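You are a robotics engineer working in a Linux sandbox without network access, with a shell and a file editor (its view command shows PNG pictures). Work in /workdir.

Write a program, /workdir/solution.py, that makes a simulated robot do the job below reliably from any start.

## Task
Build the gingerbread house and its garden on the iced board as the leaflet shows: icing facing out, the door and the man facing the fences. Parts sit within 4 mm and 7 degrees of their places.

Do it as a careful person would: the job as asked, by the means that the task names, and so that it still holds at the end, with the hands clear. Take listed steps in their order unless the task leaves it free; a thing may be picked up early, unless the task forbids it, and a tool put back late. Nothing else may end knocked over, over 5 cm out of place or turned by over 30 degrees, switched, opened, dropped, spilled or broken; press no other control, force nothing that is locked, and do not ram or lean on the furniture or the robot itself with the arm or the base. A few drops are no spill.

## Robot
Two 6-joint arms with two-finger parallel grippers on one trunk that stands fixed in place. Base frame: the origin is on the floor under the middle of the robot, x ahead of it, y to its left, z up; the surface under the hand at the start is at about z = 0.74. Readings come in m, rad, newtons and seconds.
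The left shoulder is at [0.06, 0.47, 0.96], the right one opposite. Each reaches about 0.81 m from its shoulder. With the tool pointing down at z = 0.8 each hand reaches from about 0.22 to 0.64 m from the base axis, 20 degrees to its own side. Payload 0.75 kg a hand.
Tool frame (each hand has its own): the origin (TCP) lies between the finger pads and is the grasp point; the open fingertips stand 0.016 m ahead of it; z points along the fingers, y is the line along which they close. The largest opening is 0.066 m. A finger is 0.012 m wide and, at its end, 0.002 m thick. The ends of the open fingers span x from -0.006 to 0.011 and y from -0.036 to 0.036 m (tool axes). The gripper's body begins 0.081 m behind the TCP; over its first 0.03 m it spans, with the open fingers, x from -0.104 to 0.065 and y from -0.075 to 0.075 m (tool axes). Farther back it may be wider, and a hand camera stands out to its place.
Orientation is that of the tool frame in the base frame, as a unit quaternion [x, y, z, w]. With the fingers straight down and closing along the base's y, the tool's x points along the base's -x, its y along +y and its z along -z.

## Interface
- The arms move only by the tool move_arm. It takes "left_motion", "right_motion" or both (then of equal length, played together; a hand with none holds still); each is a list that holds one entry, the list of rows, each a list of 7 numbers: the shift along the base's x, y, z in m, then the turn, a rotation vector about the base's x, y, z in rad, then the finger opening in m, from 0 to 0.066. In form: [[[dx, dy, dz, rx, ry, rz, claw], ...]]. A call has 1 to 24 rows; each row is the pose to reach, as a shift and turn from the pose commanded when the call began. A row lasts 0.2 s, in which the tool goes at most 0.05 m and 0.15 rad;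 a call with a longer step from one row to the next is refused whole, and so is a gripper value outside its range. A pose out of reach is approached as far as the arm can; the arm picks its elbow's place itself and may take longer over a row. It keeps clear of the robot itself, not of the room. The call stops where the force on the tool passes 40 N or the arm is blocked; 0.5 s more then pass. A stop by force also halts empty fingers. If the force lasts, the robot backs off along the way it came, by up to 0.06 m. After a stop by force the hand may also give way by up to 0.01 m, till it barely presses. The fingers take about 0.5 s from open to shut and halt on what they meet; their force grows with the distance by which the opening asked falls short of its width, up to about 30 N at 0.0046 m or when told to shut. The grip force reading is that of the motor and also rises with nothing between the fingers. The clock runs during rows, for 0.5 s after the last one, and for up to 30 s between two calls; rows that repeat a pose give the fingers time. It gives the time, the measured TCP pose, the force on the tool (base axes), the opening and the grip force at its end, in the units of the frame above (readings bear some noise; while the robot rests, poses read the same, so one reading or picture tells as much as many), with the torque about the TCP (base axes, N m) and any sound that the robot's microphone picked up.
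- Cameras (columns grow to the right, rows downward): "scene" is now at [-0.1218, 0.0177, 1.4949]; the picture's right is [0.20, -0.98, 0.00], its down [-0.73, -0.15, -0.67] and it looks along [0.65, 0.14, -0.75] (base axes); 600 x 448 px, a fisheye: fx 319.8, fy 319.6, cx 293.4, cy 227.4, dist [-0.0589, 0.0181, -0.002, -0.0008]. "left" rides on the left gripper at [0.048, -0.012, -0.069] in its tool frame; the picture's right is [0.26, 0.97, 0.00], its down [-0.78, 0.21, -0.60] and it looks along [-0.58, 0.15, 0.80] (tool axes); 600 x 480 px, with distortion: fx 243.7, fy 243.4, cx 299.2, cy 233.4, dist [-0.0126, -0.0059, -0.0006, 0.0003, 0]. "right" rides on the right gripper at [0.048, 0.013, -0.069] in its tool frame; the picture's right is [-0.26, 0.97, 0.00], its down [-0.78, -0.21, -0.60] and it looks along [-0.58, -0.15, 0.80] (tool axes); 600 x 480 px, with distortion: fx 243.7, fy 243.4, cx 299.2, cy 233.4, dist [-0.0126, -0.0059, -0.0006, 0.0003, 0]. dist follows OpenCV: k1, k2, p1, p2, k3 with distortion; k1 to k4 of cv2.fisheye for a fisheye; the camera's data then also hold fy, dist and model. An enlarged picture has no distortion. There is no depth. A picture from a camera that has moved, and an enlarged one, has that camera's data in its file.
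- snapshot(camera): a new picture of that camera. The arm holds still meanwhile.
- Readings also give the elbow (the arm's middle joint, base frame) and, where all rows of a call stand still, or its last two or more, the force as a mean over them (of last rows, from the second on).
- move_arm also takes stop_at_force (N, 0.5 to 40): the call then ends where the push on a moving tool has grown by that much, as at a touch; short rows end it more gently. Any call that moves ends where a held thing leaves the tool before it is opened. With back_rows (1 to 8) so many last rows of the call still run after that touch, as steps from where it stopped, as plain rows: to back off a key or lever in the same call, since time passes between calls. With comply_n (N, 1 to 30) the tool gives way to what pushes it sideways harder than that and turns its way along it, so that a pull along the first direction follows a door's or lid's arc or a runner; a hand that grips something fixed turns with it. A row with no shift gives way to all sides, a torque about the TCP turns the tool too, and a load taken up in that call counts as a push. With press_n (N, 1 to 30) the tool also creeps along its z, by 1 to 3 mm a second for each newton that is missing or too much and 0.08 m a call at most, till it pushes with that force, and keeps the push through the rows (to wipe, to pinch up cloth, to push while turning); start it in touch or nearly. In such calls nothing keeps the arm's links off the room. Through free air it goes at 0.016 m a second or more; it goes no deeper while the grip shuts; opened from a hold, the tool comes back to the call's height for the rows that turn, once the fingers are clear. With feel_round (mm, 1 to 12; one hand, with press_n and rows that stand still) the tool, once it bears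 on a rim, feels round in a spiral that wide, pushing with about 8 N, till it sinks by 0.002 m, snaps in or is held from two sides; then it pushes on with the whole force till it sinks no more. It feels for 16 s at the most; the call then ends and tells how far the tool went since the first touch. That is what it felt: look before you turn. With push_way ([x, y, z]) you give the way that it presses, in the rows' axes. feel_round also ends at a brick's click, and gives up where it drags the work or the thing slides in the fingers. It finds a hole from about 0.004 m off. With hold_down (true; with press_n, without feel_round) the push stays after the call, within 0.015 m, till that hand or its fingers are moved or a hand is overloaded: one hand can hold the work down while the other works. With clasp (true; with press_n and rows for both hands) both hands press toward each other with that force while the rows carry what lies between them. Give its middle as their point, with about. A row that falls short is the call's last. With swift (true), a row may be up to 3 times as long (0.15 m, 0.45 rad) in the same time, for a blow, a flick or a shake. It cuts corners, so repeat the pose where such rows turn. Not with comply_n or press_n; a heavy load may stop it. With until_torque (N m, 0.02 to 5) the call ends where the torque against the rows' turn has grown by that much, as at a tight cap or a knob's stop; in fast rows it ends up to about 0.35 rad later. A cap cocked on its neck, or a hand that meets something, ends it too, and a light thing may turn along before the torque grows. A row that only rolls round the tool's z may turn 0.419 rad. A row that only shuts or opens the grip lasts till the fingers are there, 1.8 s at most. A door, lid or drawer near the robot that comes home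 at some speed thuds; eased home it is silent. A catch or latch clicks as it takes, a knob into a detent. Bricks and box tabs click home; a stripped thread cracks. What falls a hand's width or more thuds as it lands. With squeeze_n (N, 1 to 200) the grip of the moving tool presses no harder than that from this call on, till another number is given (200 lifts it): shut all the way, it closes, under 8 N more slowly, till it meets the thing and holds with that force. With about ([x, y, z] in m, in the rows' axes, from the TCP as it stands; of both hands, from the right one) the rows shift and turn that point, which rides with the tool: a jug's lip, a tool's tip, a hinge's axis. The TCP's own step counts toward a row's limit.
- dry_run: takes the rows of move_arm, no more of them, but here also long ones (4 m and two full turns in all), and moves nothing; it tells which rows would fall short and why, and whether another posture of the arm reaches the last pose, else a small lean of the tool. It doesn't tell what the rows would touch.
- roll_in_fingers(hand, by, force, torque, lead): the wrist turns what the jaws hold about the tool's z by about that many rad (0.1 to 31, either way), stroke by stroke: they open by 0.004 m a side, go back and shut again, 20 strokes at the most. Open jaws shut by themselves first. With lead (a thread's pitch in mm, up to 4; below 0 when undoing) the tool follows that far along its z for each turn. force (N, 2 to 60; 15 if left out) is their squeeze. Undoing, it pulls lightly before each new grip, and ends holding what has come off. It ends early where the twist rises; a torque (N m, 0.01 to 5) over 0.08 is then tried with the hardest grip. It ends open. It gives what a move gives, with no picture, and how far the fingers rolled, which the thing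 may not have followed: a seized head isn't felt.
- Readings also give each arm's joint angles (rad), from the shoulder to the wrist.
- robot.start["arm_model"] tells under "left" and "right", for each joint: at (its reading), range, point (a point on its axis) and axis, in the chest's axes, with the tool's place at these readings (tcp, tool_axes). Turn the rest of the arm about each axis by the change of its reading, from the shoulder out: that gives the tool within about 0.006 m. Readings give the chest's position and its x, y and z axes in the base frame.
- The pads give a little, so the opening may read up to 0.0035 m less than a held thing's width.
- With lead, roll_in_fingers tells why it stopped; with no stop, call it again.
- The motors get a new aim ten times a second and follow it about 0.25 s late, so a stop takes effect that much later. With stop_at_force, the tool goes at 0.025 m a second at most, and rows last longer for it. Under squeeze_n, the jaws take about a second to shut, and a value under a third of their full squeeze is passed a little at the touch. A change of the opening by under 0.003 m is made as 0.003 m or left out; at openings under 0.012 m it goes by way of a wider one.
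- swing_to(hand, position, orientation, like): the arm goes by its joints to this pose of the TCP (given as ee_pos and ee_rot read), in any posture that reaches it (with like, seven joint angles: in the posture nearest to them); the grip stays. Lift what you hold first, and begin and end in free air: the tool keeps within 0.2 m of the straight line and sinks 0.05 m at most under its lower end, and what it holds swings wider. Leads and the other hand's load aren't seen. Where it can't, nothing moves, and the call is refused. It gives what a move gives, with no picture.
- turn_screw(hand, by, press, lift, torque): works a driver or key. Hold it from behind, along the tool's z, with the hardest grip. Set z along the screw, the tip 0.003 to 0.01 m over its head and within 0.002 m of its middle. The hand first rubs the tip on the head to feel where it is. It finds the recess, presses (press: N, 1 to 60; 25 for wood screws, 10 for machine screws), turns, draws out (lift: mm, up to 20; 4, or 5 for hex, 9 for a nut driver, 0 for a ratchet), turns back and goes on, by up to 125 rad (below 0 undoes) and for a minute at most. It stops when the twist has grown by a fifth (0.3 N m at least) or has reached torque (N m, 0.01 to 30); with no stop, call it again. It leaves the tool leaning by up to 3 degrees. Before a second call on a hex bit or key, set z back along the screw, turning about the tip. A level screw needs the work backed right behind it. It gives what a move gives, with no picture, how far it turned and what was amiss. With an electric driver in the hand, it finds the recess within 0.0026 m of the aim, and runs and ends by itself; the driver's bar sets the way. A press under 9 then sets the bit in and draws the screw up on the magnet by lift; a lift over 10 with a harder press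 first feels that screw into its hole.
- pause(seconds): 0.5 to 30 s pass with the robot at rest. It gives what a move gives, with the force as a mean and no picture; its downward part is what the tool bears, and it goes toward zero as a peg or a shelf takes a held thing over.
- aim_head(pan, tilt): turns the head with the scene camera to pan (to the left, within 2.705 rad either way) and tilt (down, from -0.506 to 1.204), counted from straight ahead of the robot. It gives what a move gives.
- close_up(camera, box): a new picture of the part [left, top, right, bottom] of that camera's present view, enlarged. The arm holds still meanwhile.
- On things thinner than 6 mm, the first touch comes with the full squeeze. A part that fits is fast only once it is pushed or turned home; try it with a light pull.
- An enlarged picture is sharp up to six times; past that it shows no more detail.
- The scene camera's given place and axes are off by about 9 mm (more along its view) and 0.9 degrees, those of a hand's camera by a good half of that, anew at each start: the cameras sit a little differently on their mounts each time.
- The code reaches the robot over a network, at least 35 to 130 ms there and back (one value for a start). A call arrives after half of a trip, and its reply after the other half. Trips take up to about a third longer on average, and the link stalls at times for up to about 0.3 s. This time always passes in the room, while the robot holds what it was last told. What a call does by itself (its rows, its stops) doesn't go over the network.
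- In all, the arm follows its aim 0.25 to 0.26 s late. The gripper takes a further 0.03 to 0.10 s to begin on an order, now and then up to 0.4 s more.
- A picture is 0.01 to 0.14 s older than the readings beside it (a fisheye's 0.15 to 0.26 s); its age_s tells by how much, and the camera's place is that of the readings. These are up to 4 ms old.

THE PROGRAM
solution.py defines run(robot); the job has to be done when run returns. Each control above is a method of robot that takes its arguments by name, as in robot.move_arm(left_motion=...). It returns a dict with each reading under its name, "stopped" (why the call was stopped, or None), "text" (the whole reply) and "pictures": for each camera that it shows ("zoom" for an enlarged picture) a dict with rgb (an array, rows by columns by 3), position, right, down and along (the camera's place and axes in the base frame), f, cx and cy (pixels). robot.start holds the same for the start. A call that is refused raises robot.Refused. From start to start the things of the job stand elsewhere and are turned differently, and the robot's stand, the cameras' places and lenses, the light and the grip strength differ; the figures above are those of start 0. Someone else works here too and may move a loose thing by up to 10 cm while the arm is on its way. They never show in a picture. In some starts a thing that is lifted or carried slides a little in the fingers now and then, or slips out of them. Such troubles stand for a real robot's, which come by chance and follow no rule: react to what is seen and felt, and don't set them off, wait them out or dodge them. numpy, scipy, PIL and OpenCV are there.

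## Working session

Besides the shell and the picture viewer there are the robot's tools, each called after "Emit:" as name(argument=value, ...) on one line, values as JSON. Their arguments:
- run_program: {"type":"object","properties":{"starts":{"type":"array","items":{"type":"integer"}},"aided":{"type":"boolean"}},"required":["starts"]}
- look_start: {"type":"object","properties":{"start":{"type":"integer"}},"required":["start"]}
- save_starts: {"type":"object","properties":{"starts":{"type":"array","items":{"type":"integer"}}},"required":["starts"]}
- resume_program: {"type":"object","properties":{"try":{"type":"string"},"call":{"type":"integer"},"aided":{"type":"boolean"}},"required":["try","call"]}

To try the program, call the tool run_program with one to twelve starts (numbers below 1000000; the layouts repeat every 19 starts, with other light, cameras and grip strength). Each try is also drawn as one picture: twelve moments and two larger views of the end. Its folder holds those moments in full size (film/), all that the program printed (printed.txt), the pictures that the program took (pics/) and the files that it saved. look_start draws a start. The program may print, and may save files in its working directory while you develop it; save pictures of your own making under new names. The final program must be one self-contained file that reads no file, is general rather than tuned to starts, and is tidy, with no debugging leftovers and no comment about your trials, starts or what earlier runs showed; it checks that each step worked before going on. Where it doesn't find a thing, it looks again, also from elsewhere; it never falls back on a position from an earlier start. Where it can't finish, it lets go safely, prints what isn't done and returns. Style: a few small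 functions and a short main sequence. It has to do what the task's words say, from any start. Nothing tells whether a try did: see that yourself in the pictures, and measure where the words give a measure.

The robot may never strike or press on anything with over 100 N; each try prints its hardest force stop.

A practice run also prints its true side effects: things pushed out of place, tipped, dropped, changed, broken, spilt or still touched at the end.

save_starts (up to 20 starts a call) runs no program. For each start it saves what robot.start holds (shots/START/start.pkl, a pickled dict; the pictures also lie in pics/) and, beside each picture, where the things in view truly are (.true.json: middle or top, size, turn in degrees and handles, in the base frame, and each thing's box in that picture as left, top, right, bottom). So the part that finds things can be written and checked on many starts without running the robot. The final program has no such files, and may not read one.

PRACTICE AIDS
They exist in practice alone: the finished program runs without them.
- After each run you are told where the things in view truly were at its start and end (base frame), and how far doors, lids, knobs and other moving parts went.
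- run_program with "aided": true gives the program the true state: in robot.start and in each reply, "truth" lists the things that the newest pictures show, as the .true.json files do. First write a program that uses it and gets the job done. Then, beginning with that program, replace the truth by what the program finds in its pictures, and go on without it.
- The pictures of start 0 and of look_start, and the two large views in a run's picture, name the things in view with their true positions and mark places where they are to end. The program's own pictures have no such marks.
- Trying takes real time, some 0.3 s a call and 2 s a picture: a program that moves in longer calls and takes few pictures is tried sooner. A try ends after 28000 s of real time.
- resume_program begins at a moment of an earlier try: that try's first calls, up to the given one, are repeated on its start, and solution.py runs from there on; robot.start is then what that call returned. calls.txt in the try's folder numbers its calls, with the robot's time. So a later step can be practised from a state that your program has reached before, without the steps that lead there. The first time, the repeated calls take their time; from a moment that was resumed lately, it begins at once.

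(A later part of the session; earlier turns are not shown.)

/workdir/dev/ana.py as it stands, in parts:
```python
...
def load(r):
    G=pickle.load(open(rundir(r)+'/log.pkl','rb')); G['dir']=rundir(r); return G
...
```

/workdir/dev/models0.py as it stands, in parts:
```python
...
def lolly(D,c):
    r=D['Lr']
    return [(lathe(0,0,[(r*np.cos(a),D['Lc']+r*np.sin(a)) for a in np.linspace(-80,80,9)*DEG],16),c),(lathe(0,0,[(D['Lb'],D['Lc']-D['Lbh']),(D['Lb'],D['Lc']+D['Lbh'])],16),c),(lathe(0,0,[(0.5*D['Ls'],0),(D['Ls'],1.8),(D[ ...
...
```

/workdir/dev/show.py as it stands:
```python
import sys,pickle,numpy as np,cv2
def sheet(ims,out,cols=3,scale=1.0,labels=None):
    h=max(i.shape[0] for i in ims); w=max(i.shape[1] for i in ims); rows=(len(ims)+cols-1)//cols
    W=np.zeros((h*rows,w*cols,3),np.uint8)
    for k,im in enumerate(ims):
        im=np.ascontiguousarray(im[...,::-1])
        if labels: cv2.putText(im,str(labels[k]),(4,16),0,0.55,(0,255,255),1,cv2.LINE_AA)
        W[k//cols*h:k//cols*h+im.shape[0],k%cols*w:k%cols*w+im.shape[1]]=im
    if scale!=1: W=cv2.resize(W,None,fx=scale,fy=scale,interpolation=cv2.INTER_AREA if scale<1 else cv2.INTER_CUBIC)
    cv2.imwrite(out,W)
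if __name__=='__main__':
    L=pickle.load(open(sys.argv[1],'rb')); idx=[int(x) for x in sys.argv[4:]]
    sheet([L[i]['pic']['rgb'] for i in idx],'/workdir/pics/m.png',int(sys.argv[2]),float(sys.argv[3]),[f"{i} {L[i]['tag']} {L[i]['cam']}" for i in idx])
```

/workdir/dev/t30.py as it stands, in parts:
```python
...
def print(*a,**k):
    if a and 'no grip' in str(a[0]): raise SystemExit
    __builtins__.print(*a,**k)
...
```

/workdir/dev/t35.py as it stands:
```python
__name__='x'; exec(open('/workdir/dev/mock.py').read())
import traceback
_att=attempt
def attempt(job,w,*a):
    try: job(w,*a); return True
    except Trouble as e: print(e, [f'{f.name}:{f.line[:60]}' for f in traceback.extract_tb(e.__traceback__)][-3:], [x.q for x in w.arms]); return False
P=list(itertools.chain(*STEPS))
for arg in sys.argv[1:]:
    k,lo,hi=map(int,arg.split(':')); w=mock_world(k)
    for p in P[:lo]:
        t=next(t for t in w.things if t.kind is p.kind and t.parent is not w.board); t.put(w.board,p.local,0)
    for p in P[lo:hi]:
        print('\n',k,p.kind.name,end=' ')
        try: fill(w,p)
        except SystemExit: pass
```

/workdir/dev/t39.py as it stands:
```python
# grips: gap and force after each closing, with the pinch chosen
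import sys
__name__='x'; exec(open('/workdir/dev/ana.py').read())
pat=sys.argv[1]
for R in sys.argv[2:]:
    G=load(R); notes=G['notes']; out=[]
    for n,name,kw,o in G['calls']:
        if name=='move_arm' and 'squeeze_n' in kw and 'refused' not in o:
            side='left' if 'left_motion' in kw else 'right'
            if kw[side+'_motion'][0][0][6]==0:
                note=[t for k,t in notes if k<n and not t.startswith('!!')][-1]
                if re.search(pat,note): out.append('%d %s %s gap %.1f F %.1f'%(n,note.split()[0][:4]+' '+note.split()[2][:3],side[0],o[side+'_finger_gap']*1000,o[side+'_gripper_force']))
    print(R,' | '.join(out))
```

```bash
cd /workdir && timeout 100 python - <<'E'
import pickle
D=pickle.load(open('dev/lolly.pkl','rb')); print({k:round(float(v)) for k,v in D.items() if k[0]==6})
D[(6,'red lollipop')]=D.get((6,'red lollipop'),165-90)+180
pickle.dump(D,open('dev/lolly.pkl','wb'))
E
timeout 200 python dev/t35.py 6:9:11; cat src/e_world.py
```

```text
{}

 6 red lollipop pick:r(0,63,w24) put_:r0(z-0.4) 
 6 yellow lollipop pick:r(0,63,w24) put_:r0(z-0.7) 

# ---------------------------------------------------------------- looking and finding

GROUND = Solid([(box(100, 1300, -1100, 1100, 700, TABLE / MM - 1), CLOTH)])
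WINDOW_SIZE = spread(5, 6)  # how far off a pose may be that was found by its colours


class World:
    def __init__(self, robot):
        self.robot, self.belief, self.table = robot, Belief(), GROUND
        self.arms = Arm(robot, self.belief, 'left', 1), Arm(robot, self.belief, 'right', -1)
        self.arms[1].other, self.arms[0].other = self.arms
        self.scene = Frame(self.belief)
        self.scene.name, self.scene.gains, self.lenses = 'scene', [np.ones(3)], robot.start['pictures']
        self.things = []
        self.board, self.leaflet = self.add(BOARD), self.add(LEAFLET)
        self.stands = [self.add(kind) for kind in STANDS]
        for stand in self.stands:
            for kind, local in STANDS[stand.kind]:
                lay(self.add(kind), stand, local, 0.4)
        self.loose = [self.add(kind) for kind in LOOSE]

    def add(self, kind):
        self.things.append(Frame(self.belief, kind=kind))
        return self.things[-1]

    def present(self):
        """The things whose places are known."""
        return [thing for thing in self.things if thing.known and (thing.parent is None or thing.parent.known)]

    def carried_by(self, thing):
        return [other for other in self.things if other.parent is thing and other.known]

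    def holder(self, part):
        return next((arm for arm in self.arms if arm.load is part), None)

    def obstacles(self, *but, arms=()):
        things = [(thing.kind.core, thing.T) for thing in self.present() if thing not in but]
        return [(GROUND, HERE), (TRUNK, HERE), *things, *(body for arm in arms for body in arm.bodies(arm.q, arm.gap))]

    def stage(self, view):
        """Tells a view where its camera and all things are believed to be."""
        view.T, view.solids = view.camera.T, {thing: (thing.kind.look, thing.T) for thing in self.present()}
        view.solids.update(table=(self.table, HERE), trunk=(TRUNK, HERE))
        for arm, q, gap in view.postures:
            bodies = arm.bodies(q, gap)
            view.solids.update({(arm, k): body for k, body in enumerate(bodies[:1] if view.camera is arm.camera else bodies)})
            view.solids[arm.hand] = fingers(round(gap), 1), bodies[0][1]

    def picture(self, camera, points, margin=0.0):
        """A view that is enlarged on these points and `margin` metres around them."""
        lens = self.lenses[camera.name]
        size, p = np.array(lens['rgb'].shape[1::-1]), apply(inv(camera.T), points)
        angle = np.arctan2(norm(p[:, :2]), p[:, 2]).clip(max=1.25)
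        radius = angle * (1 + lens['dist'][0] * angle ** 2) if lens.get('model') == 'fisheye' else np.tan(angle)
        pixels = unit(p[:, :2]) * radius[:, None] * lens['f'] + (lens['cx'], lens['cy'])
        rim = 6 + margin * lens['f'] / norm(p).mean()
        low, high = (pixels.min(0) - rim).clip(0, size), (pixels.max(0) + rim).clip(0, size)
        half = ((high - low) / 2).clip(max(45, (high - low).max() / 4, 0.11 * lens['f'] / norm(p).mean()), size / 2)
        middle = ((low + high) / 2).clip(half, size - half)
        reply = self.robot.close_up(camera=camera.name, box=[int(v) for v in (*(middle - half), *(middle + half))])
        view = View(reply['pictures']['zoom'], camera, self.arms)
        self.stage(view)
        view.balance()
        return view


def corners(*things):
    return np.vstack([apply(thing.T, thing.kind.core.corners) for thing in things])


def middle_of(thing):
    return apply(thing.T, thing.kind.core.centre)


def upright(thing, T):
    """The frame at the middle of a thing at T that has the base's axes, as seen from the thing."""
    return pose(thing.kind.core.corners.mean(0), T[:3, :3].T)


def lay(part, support, local, doubt):
    """Notes that a part now rests on a support, or on the table."""
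    middle = upright(part, support.T @ local if support else local)
    part.put(support, local, spread(doubt, 1.5 * doubt, middle), spread(3.5 * doubt, 4.5 * doubt, middle))


def evidence(doubt, information, pull):
    """How well a prior of this covariance explains a measurement, as a logarithm."""
    mix = np.eye(6) + information @ doubt
    return (pull @ doubt @ np.linalg.solve(mix, pull) - np.linalg.slogdet(mix)[1]) / 2


def search_room(world, view, thing, window=None, leeway=1):
    """The covariance of the twist over which a thing is sought in a view."""
    prior = world.belief.between(view.camera, thing)[1] + leeway * thing.leeway + spread(0.3, 0.2)
    return prior if window is None else inv(inv(prior) + inv(window))


def soften(view, thing, match):
    """The information and the pull of a match, less what the model's own faults and missed marks take from them."""
    centre = view.solids[thing][0].centre
    sight = apply(inv(thing.T), view.T[:3, 3]) - centre
    bias = spread((0.05, 0.05, 0.15 * norm(sight) / max(match.size, 1) / MM), 0.1, pose(centre, axes(sight, (0.3, 0.9, 0.1))))
    if thing.kind and thing.kind.round:
        bias += spread(0, (0, 0, 1000))
    keep = min(1, match.share / 0.75) ** 4 * inv(np.eye(6) + match.information @ bias)
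    return keep @ match.information, keep @ match.pull


def measure(world, view, thing, window=None):
    """Matches a thing to a view and learns from it. Tells whether it is there, or None if it can't show.
    It counts as moved only where that matches clearly better."""
    def moved(match):
        news = soften(view, thing, match)
        return evidence(doubt + thing.leeway, *news) > evidence(doubt, *news) + 2

    for last in False, True:
        world.stage(view)
        H, doubt = world.belief.between(view.camera, thing)
        match = fit(view, thing, thing.T, search_room(world, view, thing, window))
        if moved(match):
            match = max(match, fit(view, thing, thing.T, search_room(world, view, thing, window, 0)),
                        key=lambda rival: rival.share - 0.04 * moved(rival))
        if match.count < 30 or match.share < 0.5:
            return None if match.count < 60 else False
        if moved(match):
            world.belief.P[thing.index, thing.index] += thing.leeway
        centre = view.solids[thing][0].centre
        last = last or (norm(apply(nudge(match.twist), centre) - centre) < 3 * MM and norm(match.twist[3:]) < 2 * DEG)
        information, pull = soften(view, thing, match)
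        world.belief.update(H, information, pull, last)
        if last:
            thing.leeway = 0.05 * thing.slack + np.linalg.solve(np.eye(6) + thing.leeway @ information, thing.leeway)
            return True


def look(world, camera, *things, around=()):
    """Takes a picture of the last of these things and measures them all. Tells of each whether it is there."""
    doubt = world.belief.between(camera, things[-1])[1]
    margin = 12 * MM + 2 * np.sqrt(np.trace(doubt[:3, :3]))
    view = world.picture(camera, np.vstack([corners(things[-1]), *around]), margin)
    return [measure(world, view, thing) for thing in things]


def try_poses(world, view, thing, poses, put):
    """Puts a thing at the one of these poses that matches the view best; tells whether it is there."""
    def share(T):
        put(thing, T)
        world.stage(view)
        return fit(view, thing, thing.T, search_room(world, view, thing, WINDOW_SIZE)).share

    put(thing, max(poses, key=share) if len(poses) > 1 else poses[0])
    return bool(measure(world, view, thing, WINDOW_SIZE))


def put_loose(thing, T):
    doubt = ((80, 80, 0.3), (0.1, 0.1, 20)) if thing.kind.steady else (6, 8)
    thing.put(None, T, spread(*doubt, upright(thing, T)), spread((3, 3, 0), (0, 0, 3), upright(thing, T)))


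def seek(world, wide, thing, tries=3):
    """Seeks a steady thing, with what it carries, in a wide view and in close-ups of the likeliest spots."""
    group = [(thing.kind.look, HERE), *((part.kind.look, part.local) for part in world.carried_by(thing))]
    thing.known = False
    world.stage(wide)
    search = Search(wide, group, 2)
    for spot in itertools.islice(search.spots(world.table), tries):
        view = world.picture(wide.camera, spot[None], 1.5 * search.radius)
        poses = Search(view, group, 3).poses(spot)
        thing.known = bool(poses) and try_poses(world, view, thing, poses, put_loose)
        if thing.known:
            return True
    return False


def support_for(views, part, T):
    """How much of its edges' length speaks for a part's being at T."""
    for view in views:
        view.solids[part] = part.kind.look, T
    matches = [fit(view, part, T, spread(4, 6, upright(part, T))) for view in views]
    return sum((match.share - 0.6) * match.length for match in matches)


def overview(world):
    """A view of the whole table from the head; the table's outline is taken from it."""
    view = world.picture(world.scene, np.array([(0.22, y, TABLE) for y in (-0.72, 0, 0.72)] + [(0.85, 0, 1.1)]))
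    pixels = view.grid(2)
    ground, seen = view.ground(pixels), view.read(pixels, 1.5) * view.gain
    middle = seen[(np.abs(ground[..., :2] - (0.55, 0)) < (0.25, 0.55)).all(-1)]
    blueness = np.log((middle[:, 2] + 20) / (middle[:, 0] + 20))
    view.gain = np.median(middle[blueness > np.quantile(blueness, 0.6)], 0) / CLOTH
    world.scene.gains = [view.gain] * 9
    cloth = (alike(seen / view.gain, CLOTH) > 0.6) & (tint(seen / view.gain)[2] > 250)
    _, labels, sizes, _ = cv2.connectedComponentsWithStats(cv2.erode(cloth.astype(np.uint8), np.ones((3, 3))))
    top = ground[np.isin(labels, np.flatnonzero(sizes[:, 4] > 0.1 * sizes[1:, 4].max())[1:]), :2] / MM
    outline = cv2.approxPolyDP(cv2.convexHull(top.astype(np.float32)), 8, True)[:, 0]
    world.table = Solid([([(x, y, TABLE / MM - z) for x, y in outline for z in (0, 25)], CLOTH)])
    return view
```

```bash
cd /workdir && cat dev/x4.py dev/wrap.py dev/keep.py
```

```text
_KEYS={0: [0.498, -0.078, 0.517, 0.196, 0.535, -0.372], 1: [0.462, -0.042, 0.476, 0.222, 0.466, -0.322], 2: [0.427, -0.148, 0.452, 0.111, 0.432, -0.42], 3: [0.462, -0.042, 0.463, 0.22, 0.476, -0.33], 4: [0.462, 0.028, 0.475, 0.266, 0.499, -0.266], 5: [0.462, 0.028, 0.483, 0.265, 0.49, -0.265], 6: [0.462, 0.028, 0.466, 0.284, 0.467, -0.244], 7: [0.498, -0.007, 0.503, 0.243, 0.553, -0.303], 8: [0.392, 0.028, 0.419, 0.269, 0.404, -0.262], 9: [0.533, -0.042, 0.545, 0.22, 0.559, -0.328], 10: [0.462, -0.113, 0.476, 0.16, 0.491, -0.415], 11: [0.462, 0.028, 0.476, 0.289, 0.486, -0.252], 12: [0.392, -0.113, 0.414, 0.138, 0.397, -0.385], 13: [0.427, -0.007, 0.436, 0.23, 0.466, -0.289], 14: [0.462, -0.113, 0.481, 0.161, 0.468, -0.385], 15: [0.427, -0.078, 0.432, 0.172, 0.497, -0.385], 16: [0.392, 0.028, 0.409, 0.287, 0.387, -0.266], 17: [0.462, 0.028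, 0.481, 0.279, 0.453, -0.267], 18: [0.392, 0.028, 0.421, 0.287, 0.4, -0.248]}
class _Skip(BaseException): pass
_print2=print
def print(*a):
    _print2(*a)
    if not str(a[0]).startswith('['):
        _G['tr']=_G.get('tr',0)+1
        if _G['tr']>_G.get('maxtr',3): raise _Skip()
def _main(robot):
    w=World(robot); get_ready(w); P=list(itertools.chain(*STEPS))
    key=min(_KEYS,key=lambda k:norm(np.array(_KEYS[k])-np.concatenate([t.T[:2,3] for t in (w.board,*w.stands[:2])]))); fails=0
    _say('layout',key,'unknown',[t.kind.name for t in w.things if not t.known])
    for i in _JOBS[key]:
        _G['tr']=0
        try: fill(w,P[i]); _say('DONE',i,'%.2f'%min(misfit(w,p,P[i]) for p in w.things),'t=%.0f'%_G['t'])
        except (_Skip,Trouble) as e:
            _say('SKIP',i,P[i].kind.name,e); fails+=1; _G['tr']=0
            if i<7 or fails>1: return
            clear_hands(w)
    _G['tr']=0; inspect(w); _say('misfits',[round(float(min(misfit(w,p,P[i]) for p in w.things)),2) for i in _JOBS[key]])
_G=dict(calls=[],meas=[],cks={},notes=[],n=0,truth=None,t=0)
def _say(*a): print('[%d]'%_G['n'],*a); _G['notes'].append((_G['n'],' '.join(map(str,a))))
class _Robot:
    def __init__(s,r): s.r=r; s.start=r.start; s.Refused=r.Refused
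    def __getattr__(s,name):
        def call(**kw):
            _G['n']+=1
            try: o=getattr(s.r,name)(**kw)
            except s.Refused as e: _G['calls'].append((_G['n'],name,kw,dict(refused=str(e)))); raise
            _G['truth']=o.get('truth',_G['truth']); _G['t']=o.get('time',_G['t'])
            _G['calls'].append((_G['n'],name,kw,{k:({c:{a:b for a,b in p.items() if a!='rgb'} for c,p in v.items()} if k=='pictures' else v) for k,v in o.items()}))
            return o
        return call
def _name(t): return t.kind.name if t.kind else 'fingers'
_picture=World.picture
def _pic(w,*a,**k):
    v=_picture(w,*a,**k); v.n=_G['n']; return v
World.picture=_pic
_measure=measure
def measure(w,view,thing,*a,**k):
    before=_dumps((w,view.__class__,{x:y for x,y in view.__dict__.items() if x not in('blurred','solids')},thing,a,k)) if _G.get('full',1) else None
    _G['fits']=[]; t0=time.process_time(); T0=thing.T.copy()
    r=_measure(w,view,thing,*a,**k)
    _G['meas'].append(dict(n=view.n,name=_name(thing),cam=view.camera.name,r=r,fits=list(_G['fits']),before=before,T0=T0,T=thing.T.copy(),camT=view.camera.T.copy(),
        board=w.board.T.copy(),truth=_G['truth'],cpu=time.process_time()-t0,held=bool(w.holder(thing))))
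    return r
_fit=fit
def fit(*a,**k):
    m=_fit(*a,**k); _G.setdefault('fits',[]).append((m.share,m.count,m.twist)); return m
def _ck(w,tag): _G['cks'][_G['n']]=(tag,_dumps(w))
_plan=plan
def plan(w,part,place):
    _ck(w,'plan '+part.kind.name); step=_plan(w,part,place)
    if step: _G['notes'].append((_G['n'],'%s %s %s'%(step[0].__name__,step[1].name,part.kind.name)))
    return step
_get_ready=get_ready
def get_ready(w):
    _G['w']=w
    if not _G.get('resumed'): _get_ready(w); _ck(w,'ready')
_World=World
_run=run
def _main(robot): _run(robot)
def _resume(run_dir,n):
    _G.update(resumed=pickle.load(open(f'/workdir/runs/{run_dir}/log.pkl','rb'))['cks'][n][1],n=n) if isinstance(run_dir,str) else _G.update(resumed=base64.b64decode(run_dir),n=n)
def World(robot):
    return _loads(_G['resumed'],robot) if _G.get('resumed') else _World(robot)
_print=print
def print(*a):
    _print(*((('[%d]'%_G['n'],) if not str(a[0]).startswith('[') else ())+a))
    if not str(a[0]).startswith('['):
        _G['notes'].append((_G['n'],'!! '+' '.join(map(str,a)))); _G['total']=_G.get('total',0)+1
        if _G['total']>_G.get('maxtotal',9): raise KeyboardInterrupt
def run(robot):
    t0=time.time(); np.set_printoptions(precision=2,suppress=True,linewidth=200)
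    _G['start']={k:v for k,v in robot.start.items() if k!='pictures'}
    try: _main(_Robot(robot))
    except KeyboardInterrupt: _print('too many troubles')
    except BaseException: _print(traceback.format_exc()[-1500:])
    w=_G.pop('w',None)
    if w: _ck(w,'end')
    _print('calls %d sim %.0f s real %.0f s cpu %.0f s'%(_G['n'],_G['t'],time.time()-t0,time.process_time()))
    pickle.dump(_G,open('log.pkl','wb'))
import pickle, time, traceback, io, zlib, base64
_KINDS={k.name:k for k in (BOARD,LEAFLET,DOOR,WINDOW,SIDE,TREE,MAN,FENCE,ROOF,CANDY,RED_LOLLY,YELLOW_LOLLY,*STANDS)}
_REG={**{('K',n):k for n,k in _KINDS.items()},**{('L',n):k.look for n,k in _KINDS.items()},**{('C',n):k.core for n,k in _KINDS.items()},
      ('S','G'):GROUND,('S','T'):TRUNK,('S','F'):FOREARM,('S','U'):UPPER_ARM}
_IDS={id(v):k for k,v in _REG.items()}
_CLS={c.__name__:c for c in (World,Frame,Arm,Belief,Solid,View,Pinch,Place,Match)}
class _P(pickle.Pickler):
    def persistent_id(s,o):
        if type(o).__name__=='_Robot': return ('R',)
        if isinstance(o,type) and _CLS.get(o.__name__) is o: return ('T',o.__name__)
        if isinstance(o,np.ndarray) and o.ndim==3 and o.shape[2]==3 and o.size>100000: return ('I',o.shape)
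        return _IDS.get(id(o))
    def reducer_override(s,o):
        if _CLS.get(type(o).__name__) is type(o):
            if isinstance(o,tuple): return tuple.__new__,(type(o),tuple(o))
            return object.__new__,(type(o),),o.__dict__
        return NotImplemented
def _dumps(o):
    b=io.BytesIO(); _P(b).dump(o); return zlib.compress(b.getvalue(),1)
def _loads(b,robot=None):
    class U(pickle.Unpickler):
        def persistent_load(s,k):
            return robot if k[0]=='R' else _CLS[k[1]] if k[0]=='T' else np.zeros(k[1],np.uint8) if k[0]=='I' else _REG[k]
    return U(io.BytesIO(zlib.decompress(b))).load()
```

```bash
cd /workdir && ls runs | tr '\n' ' '; cat dev/t49.py; cat dev/lib.py; ls runs/$(ls runs | tail -1)
```

```text
002_start1 003_start0 004_start19 004_start20 004_start21 004_start22 004_start23 004_start24 004_start25 004_start26 004_start27 004_start28 004_start29 004_start30 005_start18 006_start12 006_start13 006_start4 006_start8 007_start0 007_start13 007_start8 007_start9 008_start12 008_start13 008_start8 009_start12 010_start12 010_start13 010_start15 010_start4 011_start31 011_start32 011_start33 011_start38 011_start42 011_start43 011_start46 011_start49 012_start34 012_start35 012_start36 012_start39 012_start40 012_start41 012_start44 012_start45 012_start47 012_start48 013_start61 013_start66 014_start37 014_start50 014_start51 014_start52 014_start57 014_start59 014_start62 014_start64 014_start65 014_start68 014_start80 014_start85 import sys
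__name__='x'
exec(open('/workdir/dev/ana.py').read())
for R in sorted(os.listdir('/workdir/runs')):
    if not os.path.exists('/workdir/runs/'+R+'/log.pkl'): continue
    try: G=load(R)
    except Exception as e: print(R,'?'); continue
    ev=[]
    for n,f,kw,o in G['calls']:
        if f=='move_arm' and o.get('stopped'):
            last=[t for k,t in G['notes'] if k<n and not t.startswith('!!')][-1:]
            picks=sum(t.startswith('pick_up') for k,t in G['notes'] if k<n)
            ev.append((n,round(o['time']),picks,last,o['stopped'][8:50]))
    ev+=[(k,t) for k,t in G['notes'] if 'left the hand' in t]
    print(R,len(G['calls']),'picks',sum(t.startswith('pick_up') for k,t in G['notes']),*ev) if ev else print(R[1:3]+':'+R[9:],sum(t.startswith('pick_up') for k,t in G['notes']),end='; ')
import glob,sys,time,pickle,re,json,os
for _f in sorted(glob.glob(os.environ.get('SRC','/workdir/src')+'/?_*.py')): exec(compile(open(_f).read(),_f,'exec'))
sys.path.insert(0,'/workdir/dev')
from show import sheet
np.set_printoptions(precision=2,suppress=True,linewidth=170)
calls.txt
film
film.png
log.pkl
pics
printed.txt
solution.py
```

```bash
cd /workdir && timeout 500 python dev/t49.py 2>&1 | cut -c1-420; tail -12 runs/014_start52/printed.txt
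```

```text
005_start18 ?
006_start12 ?
006_start13 ?
006_start4 ?
006_start8 ?
07:0 0; 07:13 0; 07:8 0; 07:9 0; 08:12 1; 08:13 1; 08:8 1; 09:12 0; 10:12 6; 10:13 5; 10:15 5; 10:4 18; 11:31 2; 11:32 4; 11:33 2; 11:38 0; 11:42 0; 11:43 4; 11:46 4; 11:49 1; 12:34 16; 12:35 14; 12:36 11; 12:39 15; 12:40 6; 12:41 22; 012_start44 774 picks 16 (238, 401, 5, ['put_down left roof'], 'in row 7 (left hand): the held thing left ')
12:45 15; 012_start47 423 picks 2 (70, 143, 1, ['hand_over left window gable'], 'in row 1 (left hand): the held thing left ') (75, '!! the window gable has left the hand')
12:48 17; 13:61 2; 13:66 1; 14:37 18; 014_start50 746 picks 16 (164, 373, 2, ['pick_up left door gable'], 'in row 7 (left hand): the held thing left ')
14:51 16; 014_start52 448 picks 2 (404, 1007, 2, ['put_down left door gable'], 'in row 6 (left hand): the held thing left ')
14:57 17; 14:59 14; 14:62 16; 14:64 4; 14:65 10; 14:68 15; 14:80 15; 14:85 15; 
[327] can't find the red lollipop
[404] the left arm stopped: stopped in row 6 (left hand): the held thing left the tool; the commanded pose is now the measured one
[416] no grip gets the door gable to its place
[421] no grip gets the door gable to its place
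[425] no grip gets the door gable to its place
[430] no grip gets the door gable to its place
[434] no grip gets the door gable to its place
[439] no grip gets the door gable to its place
[443] no grip gets the door gable to its place
[448] no grip gets the door gable to its place
too many troubles
calls 448 sim 1142 s real 3471 s cpu 265 s
```

View /workdir/runs/014_start52/film.png

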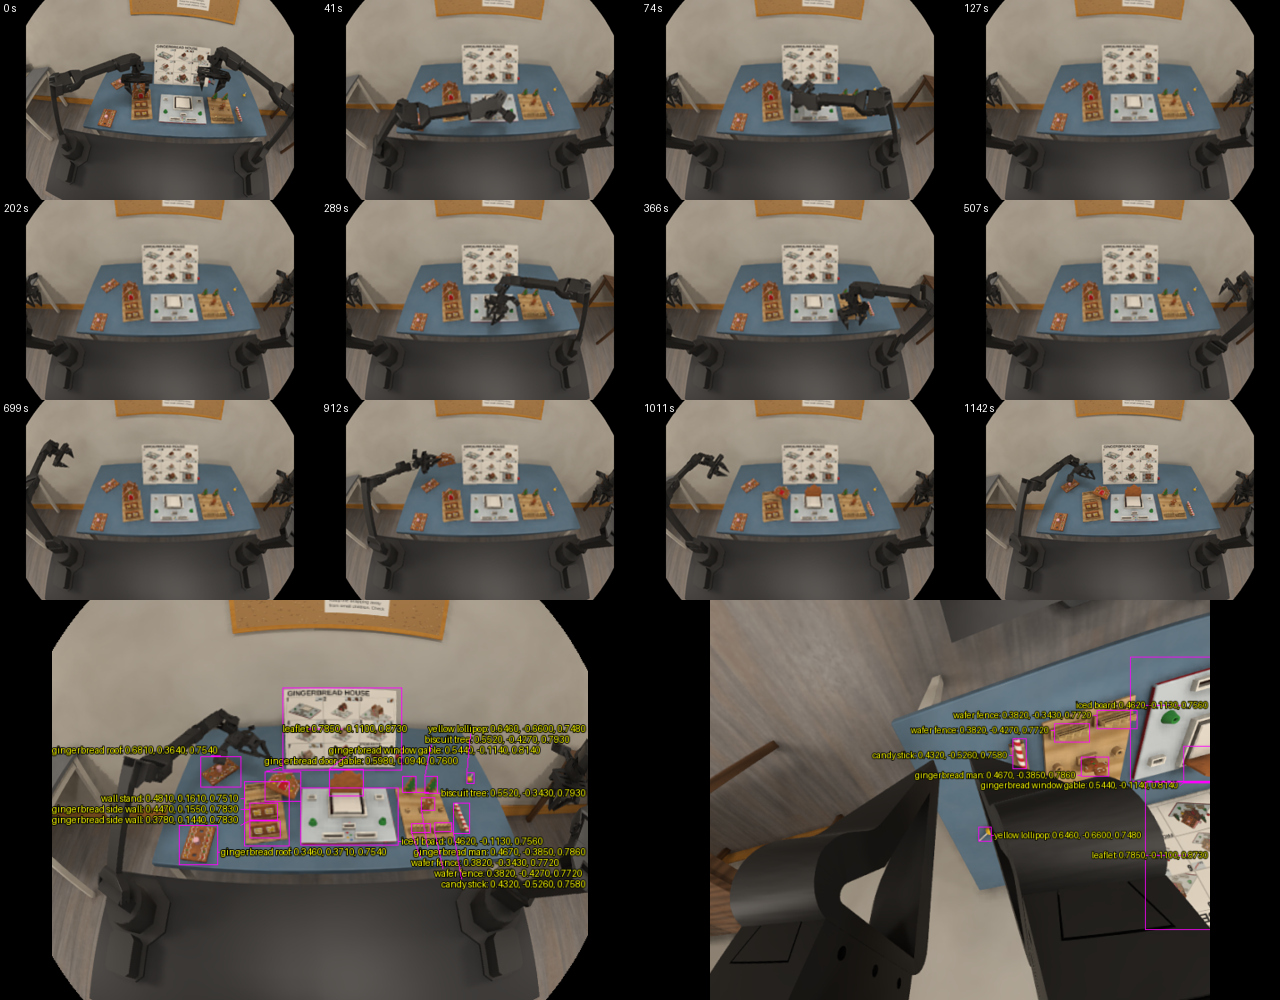

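```bash
cd /workdir && for r in 012_start47 013_start61 013_start66 014_start64; do echo == $r; head -20 runs/$r/printed.txt | cut -c1-150; done; cat dev/ana.py | head -70; timeout 100 python dev/ana.py 12:47 ls 60 130 | cut -c1-170 | head -90
```

```text
== 012_start47
[70] the right arm stopped: stopped in row 1 (left hand): the held thing left the tool; the commanded pose is now the measured one
[75] the window gable has left the hand
[89] no grip gets the window gable to its place
[151] can't find the window gable
[193] no grip gets the window gable to its place
[250] can't find the window gable
[264] no grip gets the window gable to its place
[322] can't find the window gable
[370] can't find the window gable
[423] can't find the window gable
too many troubles
calls 423 sim 782 s real 2635 s cpu 130 s
== 013_start61
[71] layout 4 unknown []
[107] DONE 9 0.56 t=235
[156] DONE 10 0.48 t=317
[162] misfits [0.56, 0.52]
calls 162 sim 331 s real 1097 s cpu 75 s
== 013_start66
[65] layout 9 unknown []
[386] SKIP 0 window gable the window gable doesn't get to its place
calls 386 sim 694 s real 2540 s cpu 120 s
== 014_start64
[215] no grip gets the side wall to its place
[223] no grip gets the side wall to its place
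[223] no grip gets the side wall to its place
[225] no grip gets the side wall to its place
[264] no grip gets the side wall to its place
[272] no grip gets the side wall to its place
[272] no grip gets the side wall to its place
[274] no grip gets the side wall to its place
[278] no grip gets the side wall to its place
[280] no grip gets the side wall to its place
too many troubles
calls 280 sim 527 s real 2016 s cpu 160 s
exec(open('/workdir/dev/lib.py').read()); exec(open('/workdir/dev/keep.py').read())
def rundir(r):
    if os.path.isdir('/workdir/runs/'+r): return '/workdir/runs/'+r
    a,b=r.split(':'); return '/workdir/runs/%03d_start%s'%(int(a),b)
def load(r):
    G=pickle.load(open(rundir(r)+'/log.pkl','rb')); G['dir']=rundir(r); return G
def image(G,n):
    if 'files' not in G:
        fs=sorted((f for f in glob.glob(G['dir']+'/pics/*.png') if not os.path.basename(f).startswith('000')),key=lambda f:int(os.path.basename(f).split('_')[0]))
        ns=[c[0] for c in G['calls'] if c[3].get('pictures')]
        if len(ns)!=len(fs): print('picture count',len(ns),len(fs))
        G['files']=dict(zip(ns[::-1],fs[::-1]))
    return cv2.imread(G['files'][n])[...,::-1]
def restore(G,m):
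    w,cls,d,thing,a,k=_loads(m['before']); v=object.__new__(View); v.__dict__.update(d); v.blurred={}
    for f in w.belief.frames:
        if not hasattr(f,'leeway'): f.leeway=f.slack=f.slack+np.zeros((6,6))
    if not hasattr(v,'postures'): v.postures=[(a_,a_.q,a_.gap) for a_ in w.arms]; w.arms[1].other,w.arms[0].other=w.arms
    v.image=image(G,m['n']).astype(np.float32); w.stage(v); return w,v,thing,a,k
def overlay(v,things,im=None,reach=3):
    im=np.ascontiguousarray(v.image.astype(np.uint8)) if im is None else im
    for t in things:
        o=Outline(v,t,t.T,700)
        if len(o.points)==0: continue
        off,wt=o.edges(reach); ok=((np.abs(off)<1.3)&(wt>0.15)).any(1)
        for p,k in zip(o.pixels,ok): cv2.circle(im,(int(p[0]*16),int(p[1]*16)),14,(0,255,0) if k else (255,0,255),-1,cv2.LINE_AA,4)
    return im
def line(i,m):
    c=_KINDS[m['name']].core.centre if m['name'] in _KINDS else np.zeros(3)
    d=apply(inv(m['T0'])@m['T'],c)-c
    return '%d:n%d %s %s%s %s %s'%(i,m['n'],m['cam'][0],m['name'][:9],'*' if m['held'] else '',{True:'+',False:'NO',None:'none'}[m['r']],
        ' '.join('%.2f/%d'%f[:2] for f in m['fits']))+(' d%.1f,%.1f'%(norm(d)/MM,norm(twist_of(inv(m['T0'])@m['T'])[3:])/DEG) if m['r'] else '')
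if __name__=='__main__':
    G=load(sys.argv[1]); cmd=sys.argv[2]
    if cmd=='ls':
        lo,hi=(int(sys.argv[3]),int(sys.argv[4])) if len(sys.argv)>3 else (0,1e9)
        items=[(m['n'],0,line(i,m)) for i,m in enumerate(G['meas'])]+[(n,1,'\n#%d %s\n'%(n,t)) for n,t in G['notes']]
        print(re.sub(r'( \| )?\n( \| )?\n?','\n',' | '.join(t for n,_,t in sorted(items,key=lambda x:x[:2]) if lo<=n<=hi)))
    if cmd=='see':
        ims=[];lab=[]
        for i in sys.argv[5:]:
            m=G['meas'][int(i.rstrip('br'))]; w,v,t,a,k=restore(G,m)
            if i[-1] not in 'br':
                r=measure(w,v,t,*a,**k); w.stage(v)
            ims.append(overlay(v,[t]) if i[-1]!='r' else v.image.astype(np.uint8)); lab.append(line(int(i.rstrip('br')),m))
        sheet(ims,'/workdir/pics/m.png',int(sys.argv[3]),float(sys.argv[4]),lab)
class Replay:
    class Refused(Exception): pass
    class End(BaseException): pass
    def __init__(s,G,n=0):
        s.G=G; s.i=next((i for i,c in enumerate(G['calls']) if c[0]>n),0); s.n=n
        s.start=dict(G['start'],pictures={c:dict({k:np.array(v) if isinstance(v,list) else v for k,v in json.load(open(G['dir']+f'/pics/000_{c}.json')).items()},rgb=cv2.imread(G['dir']+f'/pics/000_{c}.png')[...,::-1]) for c in('scene','left','right') if os.path.exists(G['dir']+f'/pics/000_{c}.png')})
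    def __getattr__(s,name):
        def call(**kw):
            if s.i>=len(s.G['calls']) or s.G['calls'][s.i][1]!=name: raise Replay.End(name)
            s.n,_,s.kw,o=s.G['calls'][s.i]; s.i+=1
            if 'refused' in o: raise s.Refused(o['refused'])
            o=dict(o); o['pictures']={c:dict(p,rgb=image(s.G,s.n)) for c,p in o['pictures'].items()}; return o
        return call
TRUE={'door gable':'gingerbread door gable','window gable':'gingerbread window gable','side wall':'gingerbread side wall','roof':'gingerbread roof','man':'gingerbread man','tree':'biscuit tree','fence':'wafer fence'}
def truth_of(m,T):
    if m['name'] not in _KINDS: return None
    k=_KINDS[m['name']]; c=apply(T,k.core.centre); ts=[t for t in m['truth'] or () if t['name']==TRUE.get(m['name'],m['name'])]
    return min(ts,key=lambda t:norm(t['centre']-c)) if ts else None
def board_error(G):
    ms=[m for m in G['meas'] if m['name']=='iced board' and m['r'] and truth_of(m,m['T'])]
    return lambda n:(lambda m:m['T'][:3,3]-np.r_[truth_of(m,m['T'])['centre'][:2],TABLE])(min(ms,key=lambda m:abs(m['n']-n)))
if __name__=='__main__' and cmd=='tr':
    be=board_error(G); lo,hi=int(sys.argv[3]),int(sys.argv[4])
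    for i,m in enumerate(G['meas']):
30:n60 s window ga* + 0.93/450 0.94/450 d0.8,1.7 | 31:n61 l window ga* + 0.77/450 0.80/450 d1.4,0.8
#61 hand_over left window gable
32:n64 s window ga* + 0.80/450 0.74/450 d2.3,0.8 | 33:n65 l window ga* + 0.81/450 d0.1,0.1 | 34:n67 r fingers none 0.88/50 1.00/28 | 35:n67 r window ga* + 0.80/231 0.77/2
#70 !! the right arm stopped: stopped in row 1 (left hand): the held thing left the tool; the commanded pose is now the measured one
#74 hand_over left window gable
#75 !! the window gable has left the hand
38:n88 l window ga none 0.78/18 | 39:n89 l window ga + 0.67/37 0.55/59 d11.2,7.0
#89 !! no grip gets the window gable to its place
40:n92 s window ga NO 0.20/104 | 41:n110 l window ga NO 0.49/306 | 42:n111 l window ga NO 0.12/163
```

```bash
cd /workdir && timeout 100 python dev/ana.py 13:66 ls 60 400 | grep '#' | head -30; timeout 100 python dev/t39.py 'gable' 13:66 | cut -c1-200 | head; cat dev/t42.py
```

```text
#65 layout 9 unknown []
#65 pick_up left window gable
#77 hand_over left window gable
#93 hand_over right window gable
#108 hand_over left window gable
#124 hand_over right window gable
#140 hand_over left window gable
#158 hand_over right window gable
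#176 hand_over left window gable
#191 hand_over right window gable
#207 hand_over left window gable
#222 hand_over right window gable
#241 hand_over left window gable
#259 hand_over right window gable
#275 hand_over left window gable
#292 hand_over right window gable
#308 hand_over left window gable
#324 hand_over right window gable
#339 hand_over left window gable
#355 hand_over right window gable
#370 hand_over left window gable
#386 SKIP 0 window gable the window gable doesn't get to its place
13:66 73 pick win l gap 10.1 F 12.6 | 87 hand win r gap 5.3 F 31.7 | 102 hand win l gap 5.5 F 6.4 | 118 hand win r gap 6.0 F 4.0 | 133 hand win l gap 5.5 F 6.7 | 152 hand win r gap 6.0 F 3.2 | 170 han
# contact sheet of raw pictures by call number: RUN:START COLS SCALE n n n (or lo-hi)
import sys
__name__='x'; exec(open('/workdir/dev/ana.py').read())
G=load(sys.argv[1]); pics={c[0]:c[2].get('camera') for c in G['calls'] if c[3].get('pictures')}; ns=[]
for a in sys.argv[4:]:
    lo,hi=(map(int,a.split('-')) if '-' in a else (int(a),int(a))); ns+=[n for n in pics if lo<=n<=hi]
sheet([np.ascontiguousarray(image(G,n)) for n in ns],'/workdir/pics/m.png',int(sys.argv[2]),float(sys.argv[3]),['%d %s'%(n,pics[n]) for n in ns])
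```

```bash
cd /workdir && timeout 300 python dev/t39.py 'gable' 10:12 10:13 10:15 10:4 11:31 11:32 11:33 11:43 11:46 11:49 12:34 12:40 12:41 2>&1| cut -c1-260; for r in 011_start31 011_start33 011_start43 011_start46 011_start49 012_start40; do echo == $r; head -5 runs/$r/printed.txt | cut -c1-120; done
```

```text
10:12 55 pick win l gap 6.7 F 18.9 | 73 hand win r gap 6.1 F 25.3 | 101 pick doo l gap 6.5 F 23.9
10:13 60 pick win l gap 6.1 F 21.6 | 111 pick win r gap 5.8 F 19.7 | 141 pick doo l gap 5.8 F 22.7
10:15 
10:4 
11:31 
11:32 54 pick win l gap 7.5 F 4.3 | 80 pick doo l gap 6.9 F 15.3
11:33 
11:43 
11:46 
11:49 
12:34 58 pick win l gap 6.8 F 12.1 | 73 hand win r gap 5.7 F 30.7 | 104 pick doo l gap 7.2 F 6.9
12:40 59 pick win l gap 7.7 F 3.2 | 74 hand win r gap 6.2 F 18.1 | 105 pick doo l gap 7.4 F 7.1 | 222 pick win r gap 6.8 F 5.3
12:41 61 pick win l gap 7.7 F 4.1 | 77 hand win r gap 6.8 F 20.7 | 111 pick doo l gap 6.5 F 24.0
== 011_start31
[48] layout 12 unknown []
[95] DONE 9 0.26 t=169
[127] DONE 10 0.30 t=220
[132] misfits [0.28, 0.45]
calls 132 sim 227 s real 668 s cpu 28 s
== 011_start33
[47] layout 14 unknown []
[53] no grip gets the red lollipop to its place
[62] no grip gets the red lollipop to its place
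[71] no grip gets the red lollipop to its place
[80] no grip gets the red lollipop to its place
== 011_start43
[50] layout 5 unknown []
[78] DONE 9 0.18 t=162
[107] the yellow lollipop doesn't go in
[121] the yellow lollipop isn't where it should be
[143] the yellow lollipop isn't where it should be
== 011_start46
[56] layout 8 unknown ['yellow lollipop']
[84] DONE 9 0.10 t=156
[104] no grip gets the yellow lollipop to its place
[131] the yellow lollipop doesn't go in
[145] the yellow lollipop isn't where it should be
== 011_start49
[51] layout 11 unknown []
[56] no grip gets the red lollipop to its place
[64] no grip gets the red lollipop to its place
[72] no grip gets the red lollipop to its place
[80] no grip gets the red lollipop to its place
== 012_start40
[296] the roof doesn't go in
[306] the roof doesn't go in
[319] the roof doesn't go in
[332] the roof doesn't go in
[343] the roof doesn't go in
```

```bash
cd /workdir && cat src/a_geo.py | sed -n 1,130p; cat /tmp/ed.py
```

```text
"""Builds the gingerbread house and its garden.

Models of the parts are matched to the pictures. A Kalman filter turns the matches into the poses of the parts
and the errors of the arms and cameras. For each part a planner then picks grips, with a hand-over or a stop on
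the way where one arm can't do it all, and each step is checked before the next is planned.
"""
import functools
import itertools
from collections import namedtuple

import cv2
import numpy as np
from scipy.linalg import block_diag
from scipy.sparse.csgraph import dijkstra
from scipy.spatial import ConvexHull
from scipy.spatial.distance import cdist
from scipy.spatial.transform import Rotation

MM, DEG = 0.001, np.pi / 180
X, Y, Z = np.eye(3)
HERE = np.eye(4)
TABLE = 0.74


class Trouble(Exception):
    """A step didn't go as planned."""


# ---------------------------------------------------------------- poses (4 x 4) and twists (shift, turn)

def norm(v):
    return np.linalg.norm(v, axis=-1)


def unit(v):
    return np.asarray(v, float) / np.maximum(norm(v), 1e-12)[..., None]


def rot(v):
    return cv2.Rodrigues(np.asarray(v, float))[0]


def rotvec(R):
    return Rotation.from_matrix(R).as_rotvec()


def pose(p=(0, 0, 0), R=np.eye(3)):
    T = np.eye(4)
    T[:3, :3], T[:3, 3] = R, p
    return T


def at(x=0, y=0, z=0, yaw=0):
    """A pose given in mm and degrees."""
    return pose(np.array([x, y, z]) * MM, rot(Z * yaw * DEG))


def turn(axis, angles):
    """The poses that are turned by these angles about the axis 0, 1 or 2."""
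    T = np.tile(HERE, (*np.shape(angles), 1, 1))
    i, j = (axis + 1) % 3, (axis + 2) % 3
    T[..., i, i] = T[..., j, j] = np.cos(angles)
    T[..., j, i], T[..., i, j] = np.sin(angles), -np.sin(angles)
    return T


def inv(T):
    return np.linalg.inv(T)


def apply(T, points):
    """Points carried by a pose, or by each of a row of poses."""
    return np.asarray(points) @ T[..., :3, :3].swapaxes(-1, -2) + (T[:3, 3] if T.ndim == 2 else T[:, None, :3, 3])


def axes(z, y):
    """The axes with this z, and with y as near to this y as can be."""
    z = unit(z)
    y = unit(np.asarray(y) - z * np.dot(y, z))
    return np.column_stack([np.cross(y, z), y, z])


def nudge(twist):
    return pose(twist[:3], rot(twist[3:]))


def twist_of(T):
    return np.r_[T[:3, 3], rotvec(T[:3, :3])]


def adjoint(T):
    """Carries a twist from the frame T into the frame that T is given in."""
    R = T[:3, :3]
    return np.block([[R, np.cross(T[:3, 3], R.T).T], [np.zeros((3, 3)), R]])


def spread(mm, degrees, T=HERE):
    """The covariance of a twist that has these standard deviations in the frame T."""
    root = adjoint(T) * np.r_[np.broadcast_to(mm, 3) * MM, np.broadcast_to(degrees, 3) * DEG]
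    return root @ root.T


def step_between(A, B):
    """The shift and the turn, in the base's axes, that lead from one pose to another."""
    return np.r_[B[:3, 3] - A[:3, 3], rotvec(B[:3, :3] @ A[:3, :3].T)]


def blend(A, B, share):
    step = share * step_between(A, B)
    return pose(A[:3, 3] + step[:3], rot(step[3:]) @ A[:3, :3])


# ---------------------------------------------------------------- solids made of coloured convex pieces

class Solid:
    def __init__(self, pieces):
        """pieces: pairs of corner points in mm and a colour."""
        self.hulls, edges, corners = [], [], []
        for points, _ in pieces:
            hull = ConvexHull(np.asarray(points, float) * MM)
            base = sum(map(len, corners))
            corners.append(hull.points)
            self.hulls.append(hull.equations[np.unique(hull.equations.round(6), axis=0, return_index=True)[1]])
            for i, k in itertools.product(range(len(hull.simplices)), range(3)):
                j = hull.neighbors[i, k]
                if i < j and hull.equations[i, :3] @ hull.equations[j, :3] < 0.9999:
                    edges.append((np.delete(hull.simplices[i], k) + base, hull.equations[[i, j]]))
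        self.corners, self.planes = np.vstack(corners), np.vstack(self.hulls)
        self.counts = np.array([len(planes) for planes in self.hulls])
        self.colours = np.array([colour for _, colour in pieces], float)
import re
def sub(f,a,b,n=1):
    p='/workdir/src/'+f; s=open(p).read(); assert s.count(a)>=1,(f,a); assert n==0 or s.count(a)==n,(f,a,s.count(a)); open(p,'w').write(s.replace(a,b))
def cut(f,a,b,new):
    p='/workdir/src/'+f; s=open(p).read(); i=s.index(a); j=s.index(b,i) if b else len(s); open(p,'w').write(s[:i]+new+s[j:])
```

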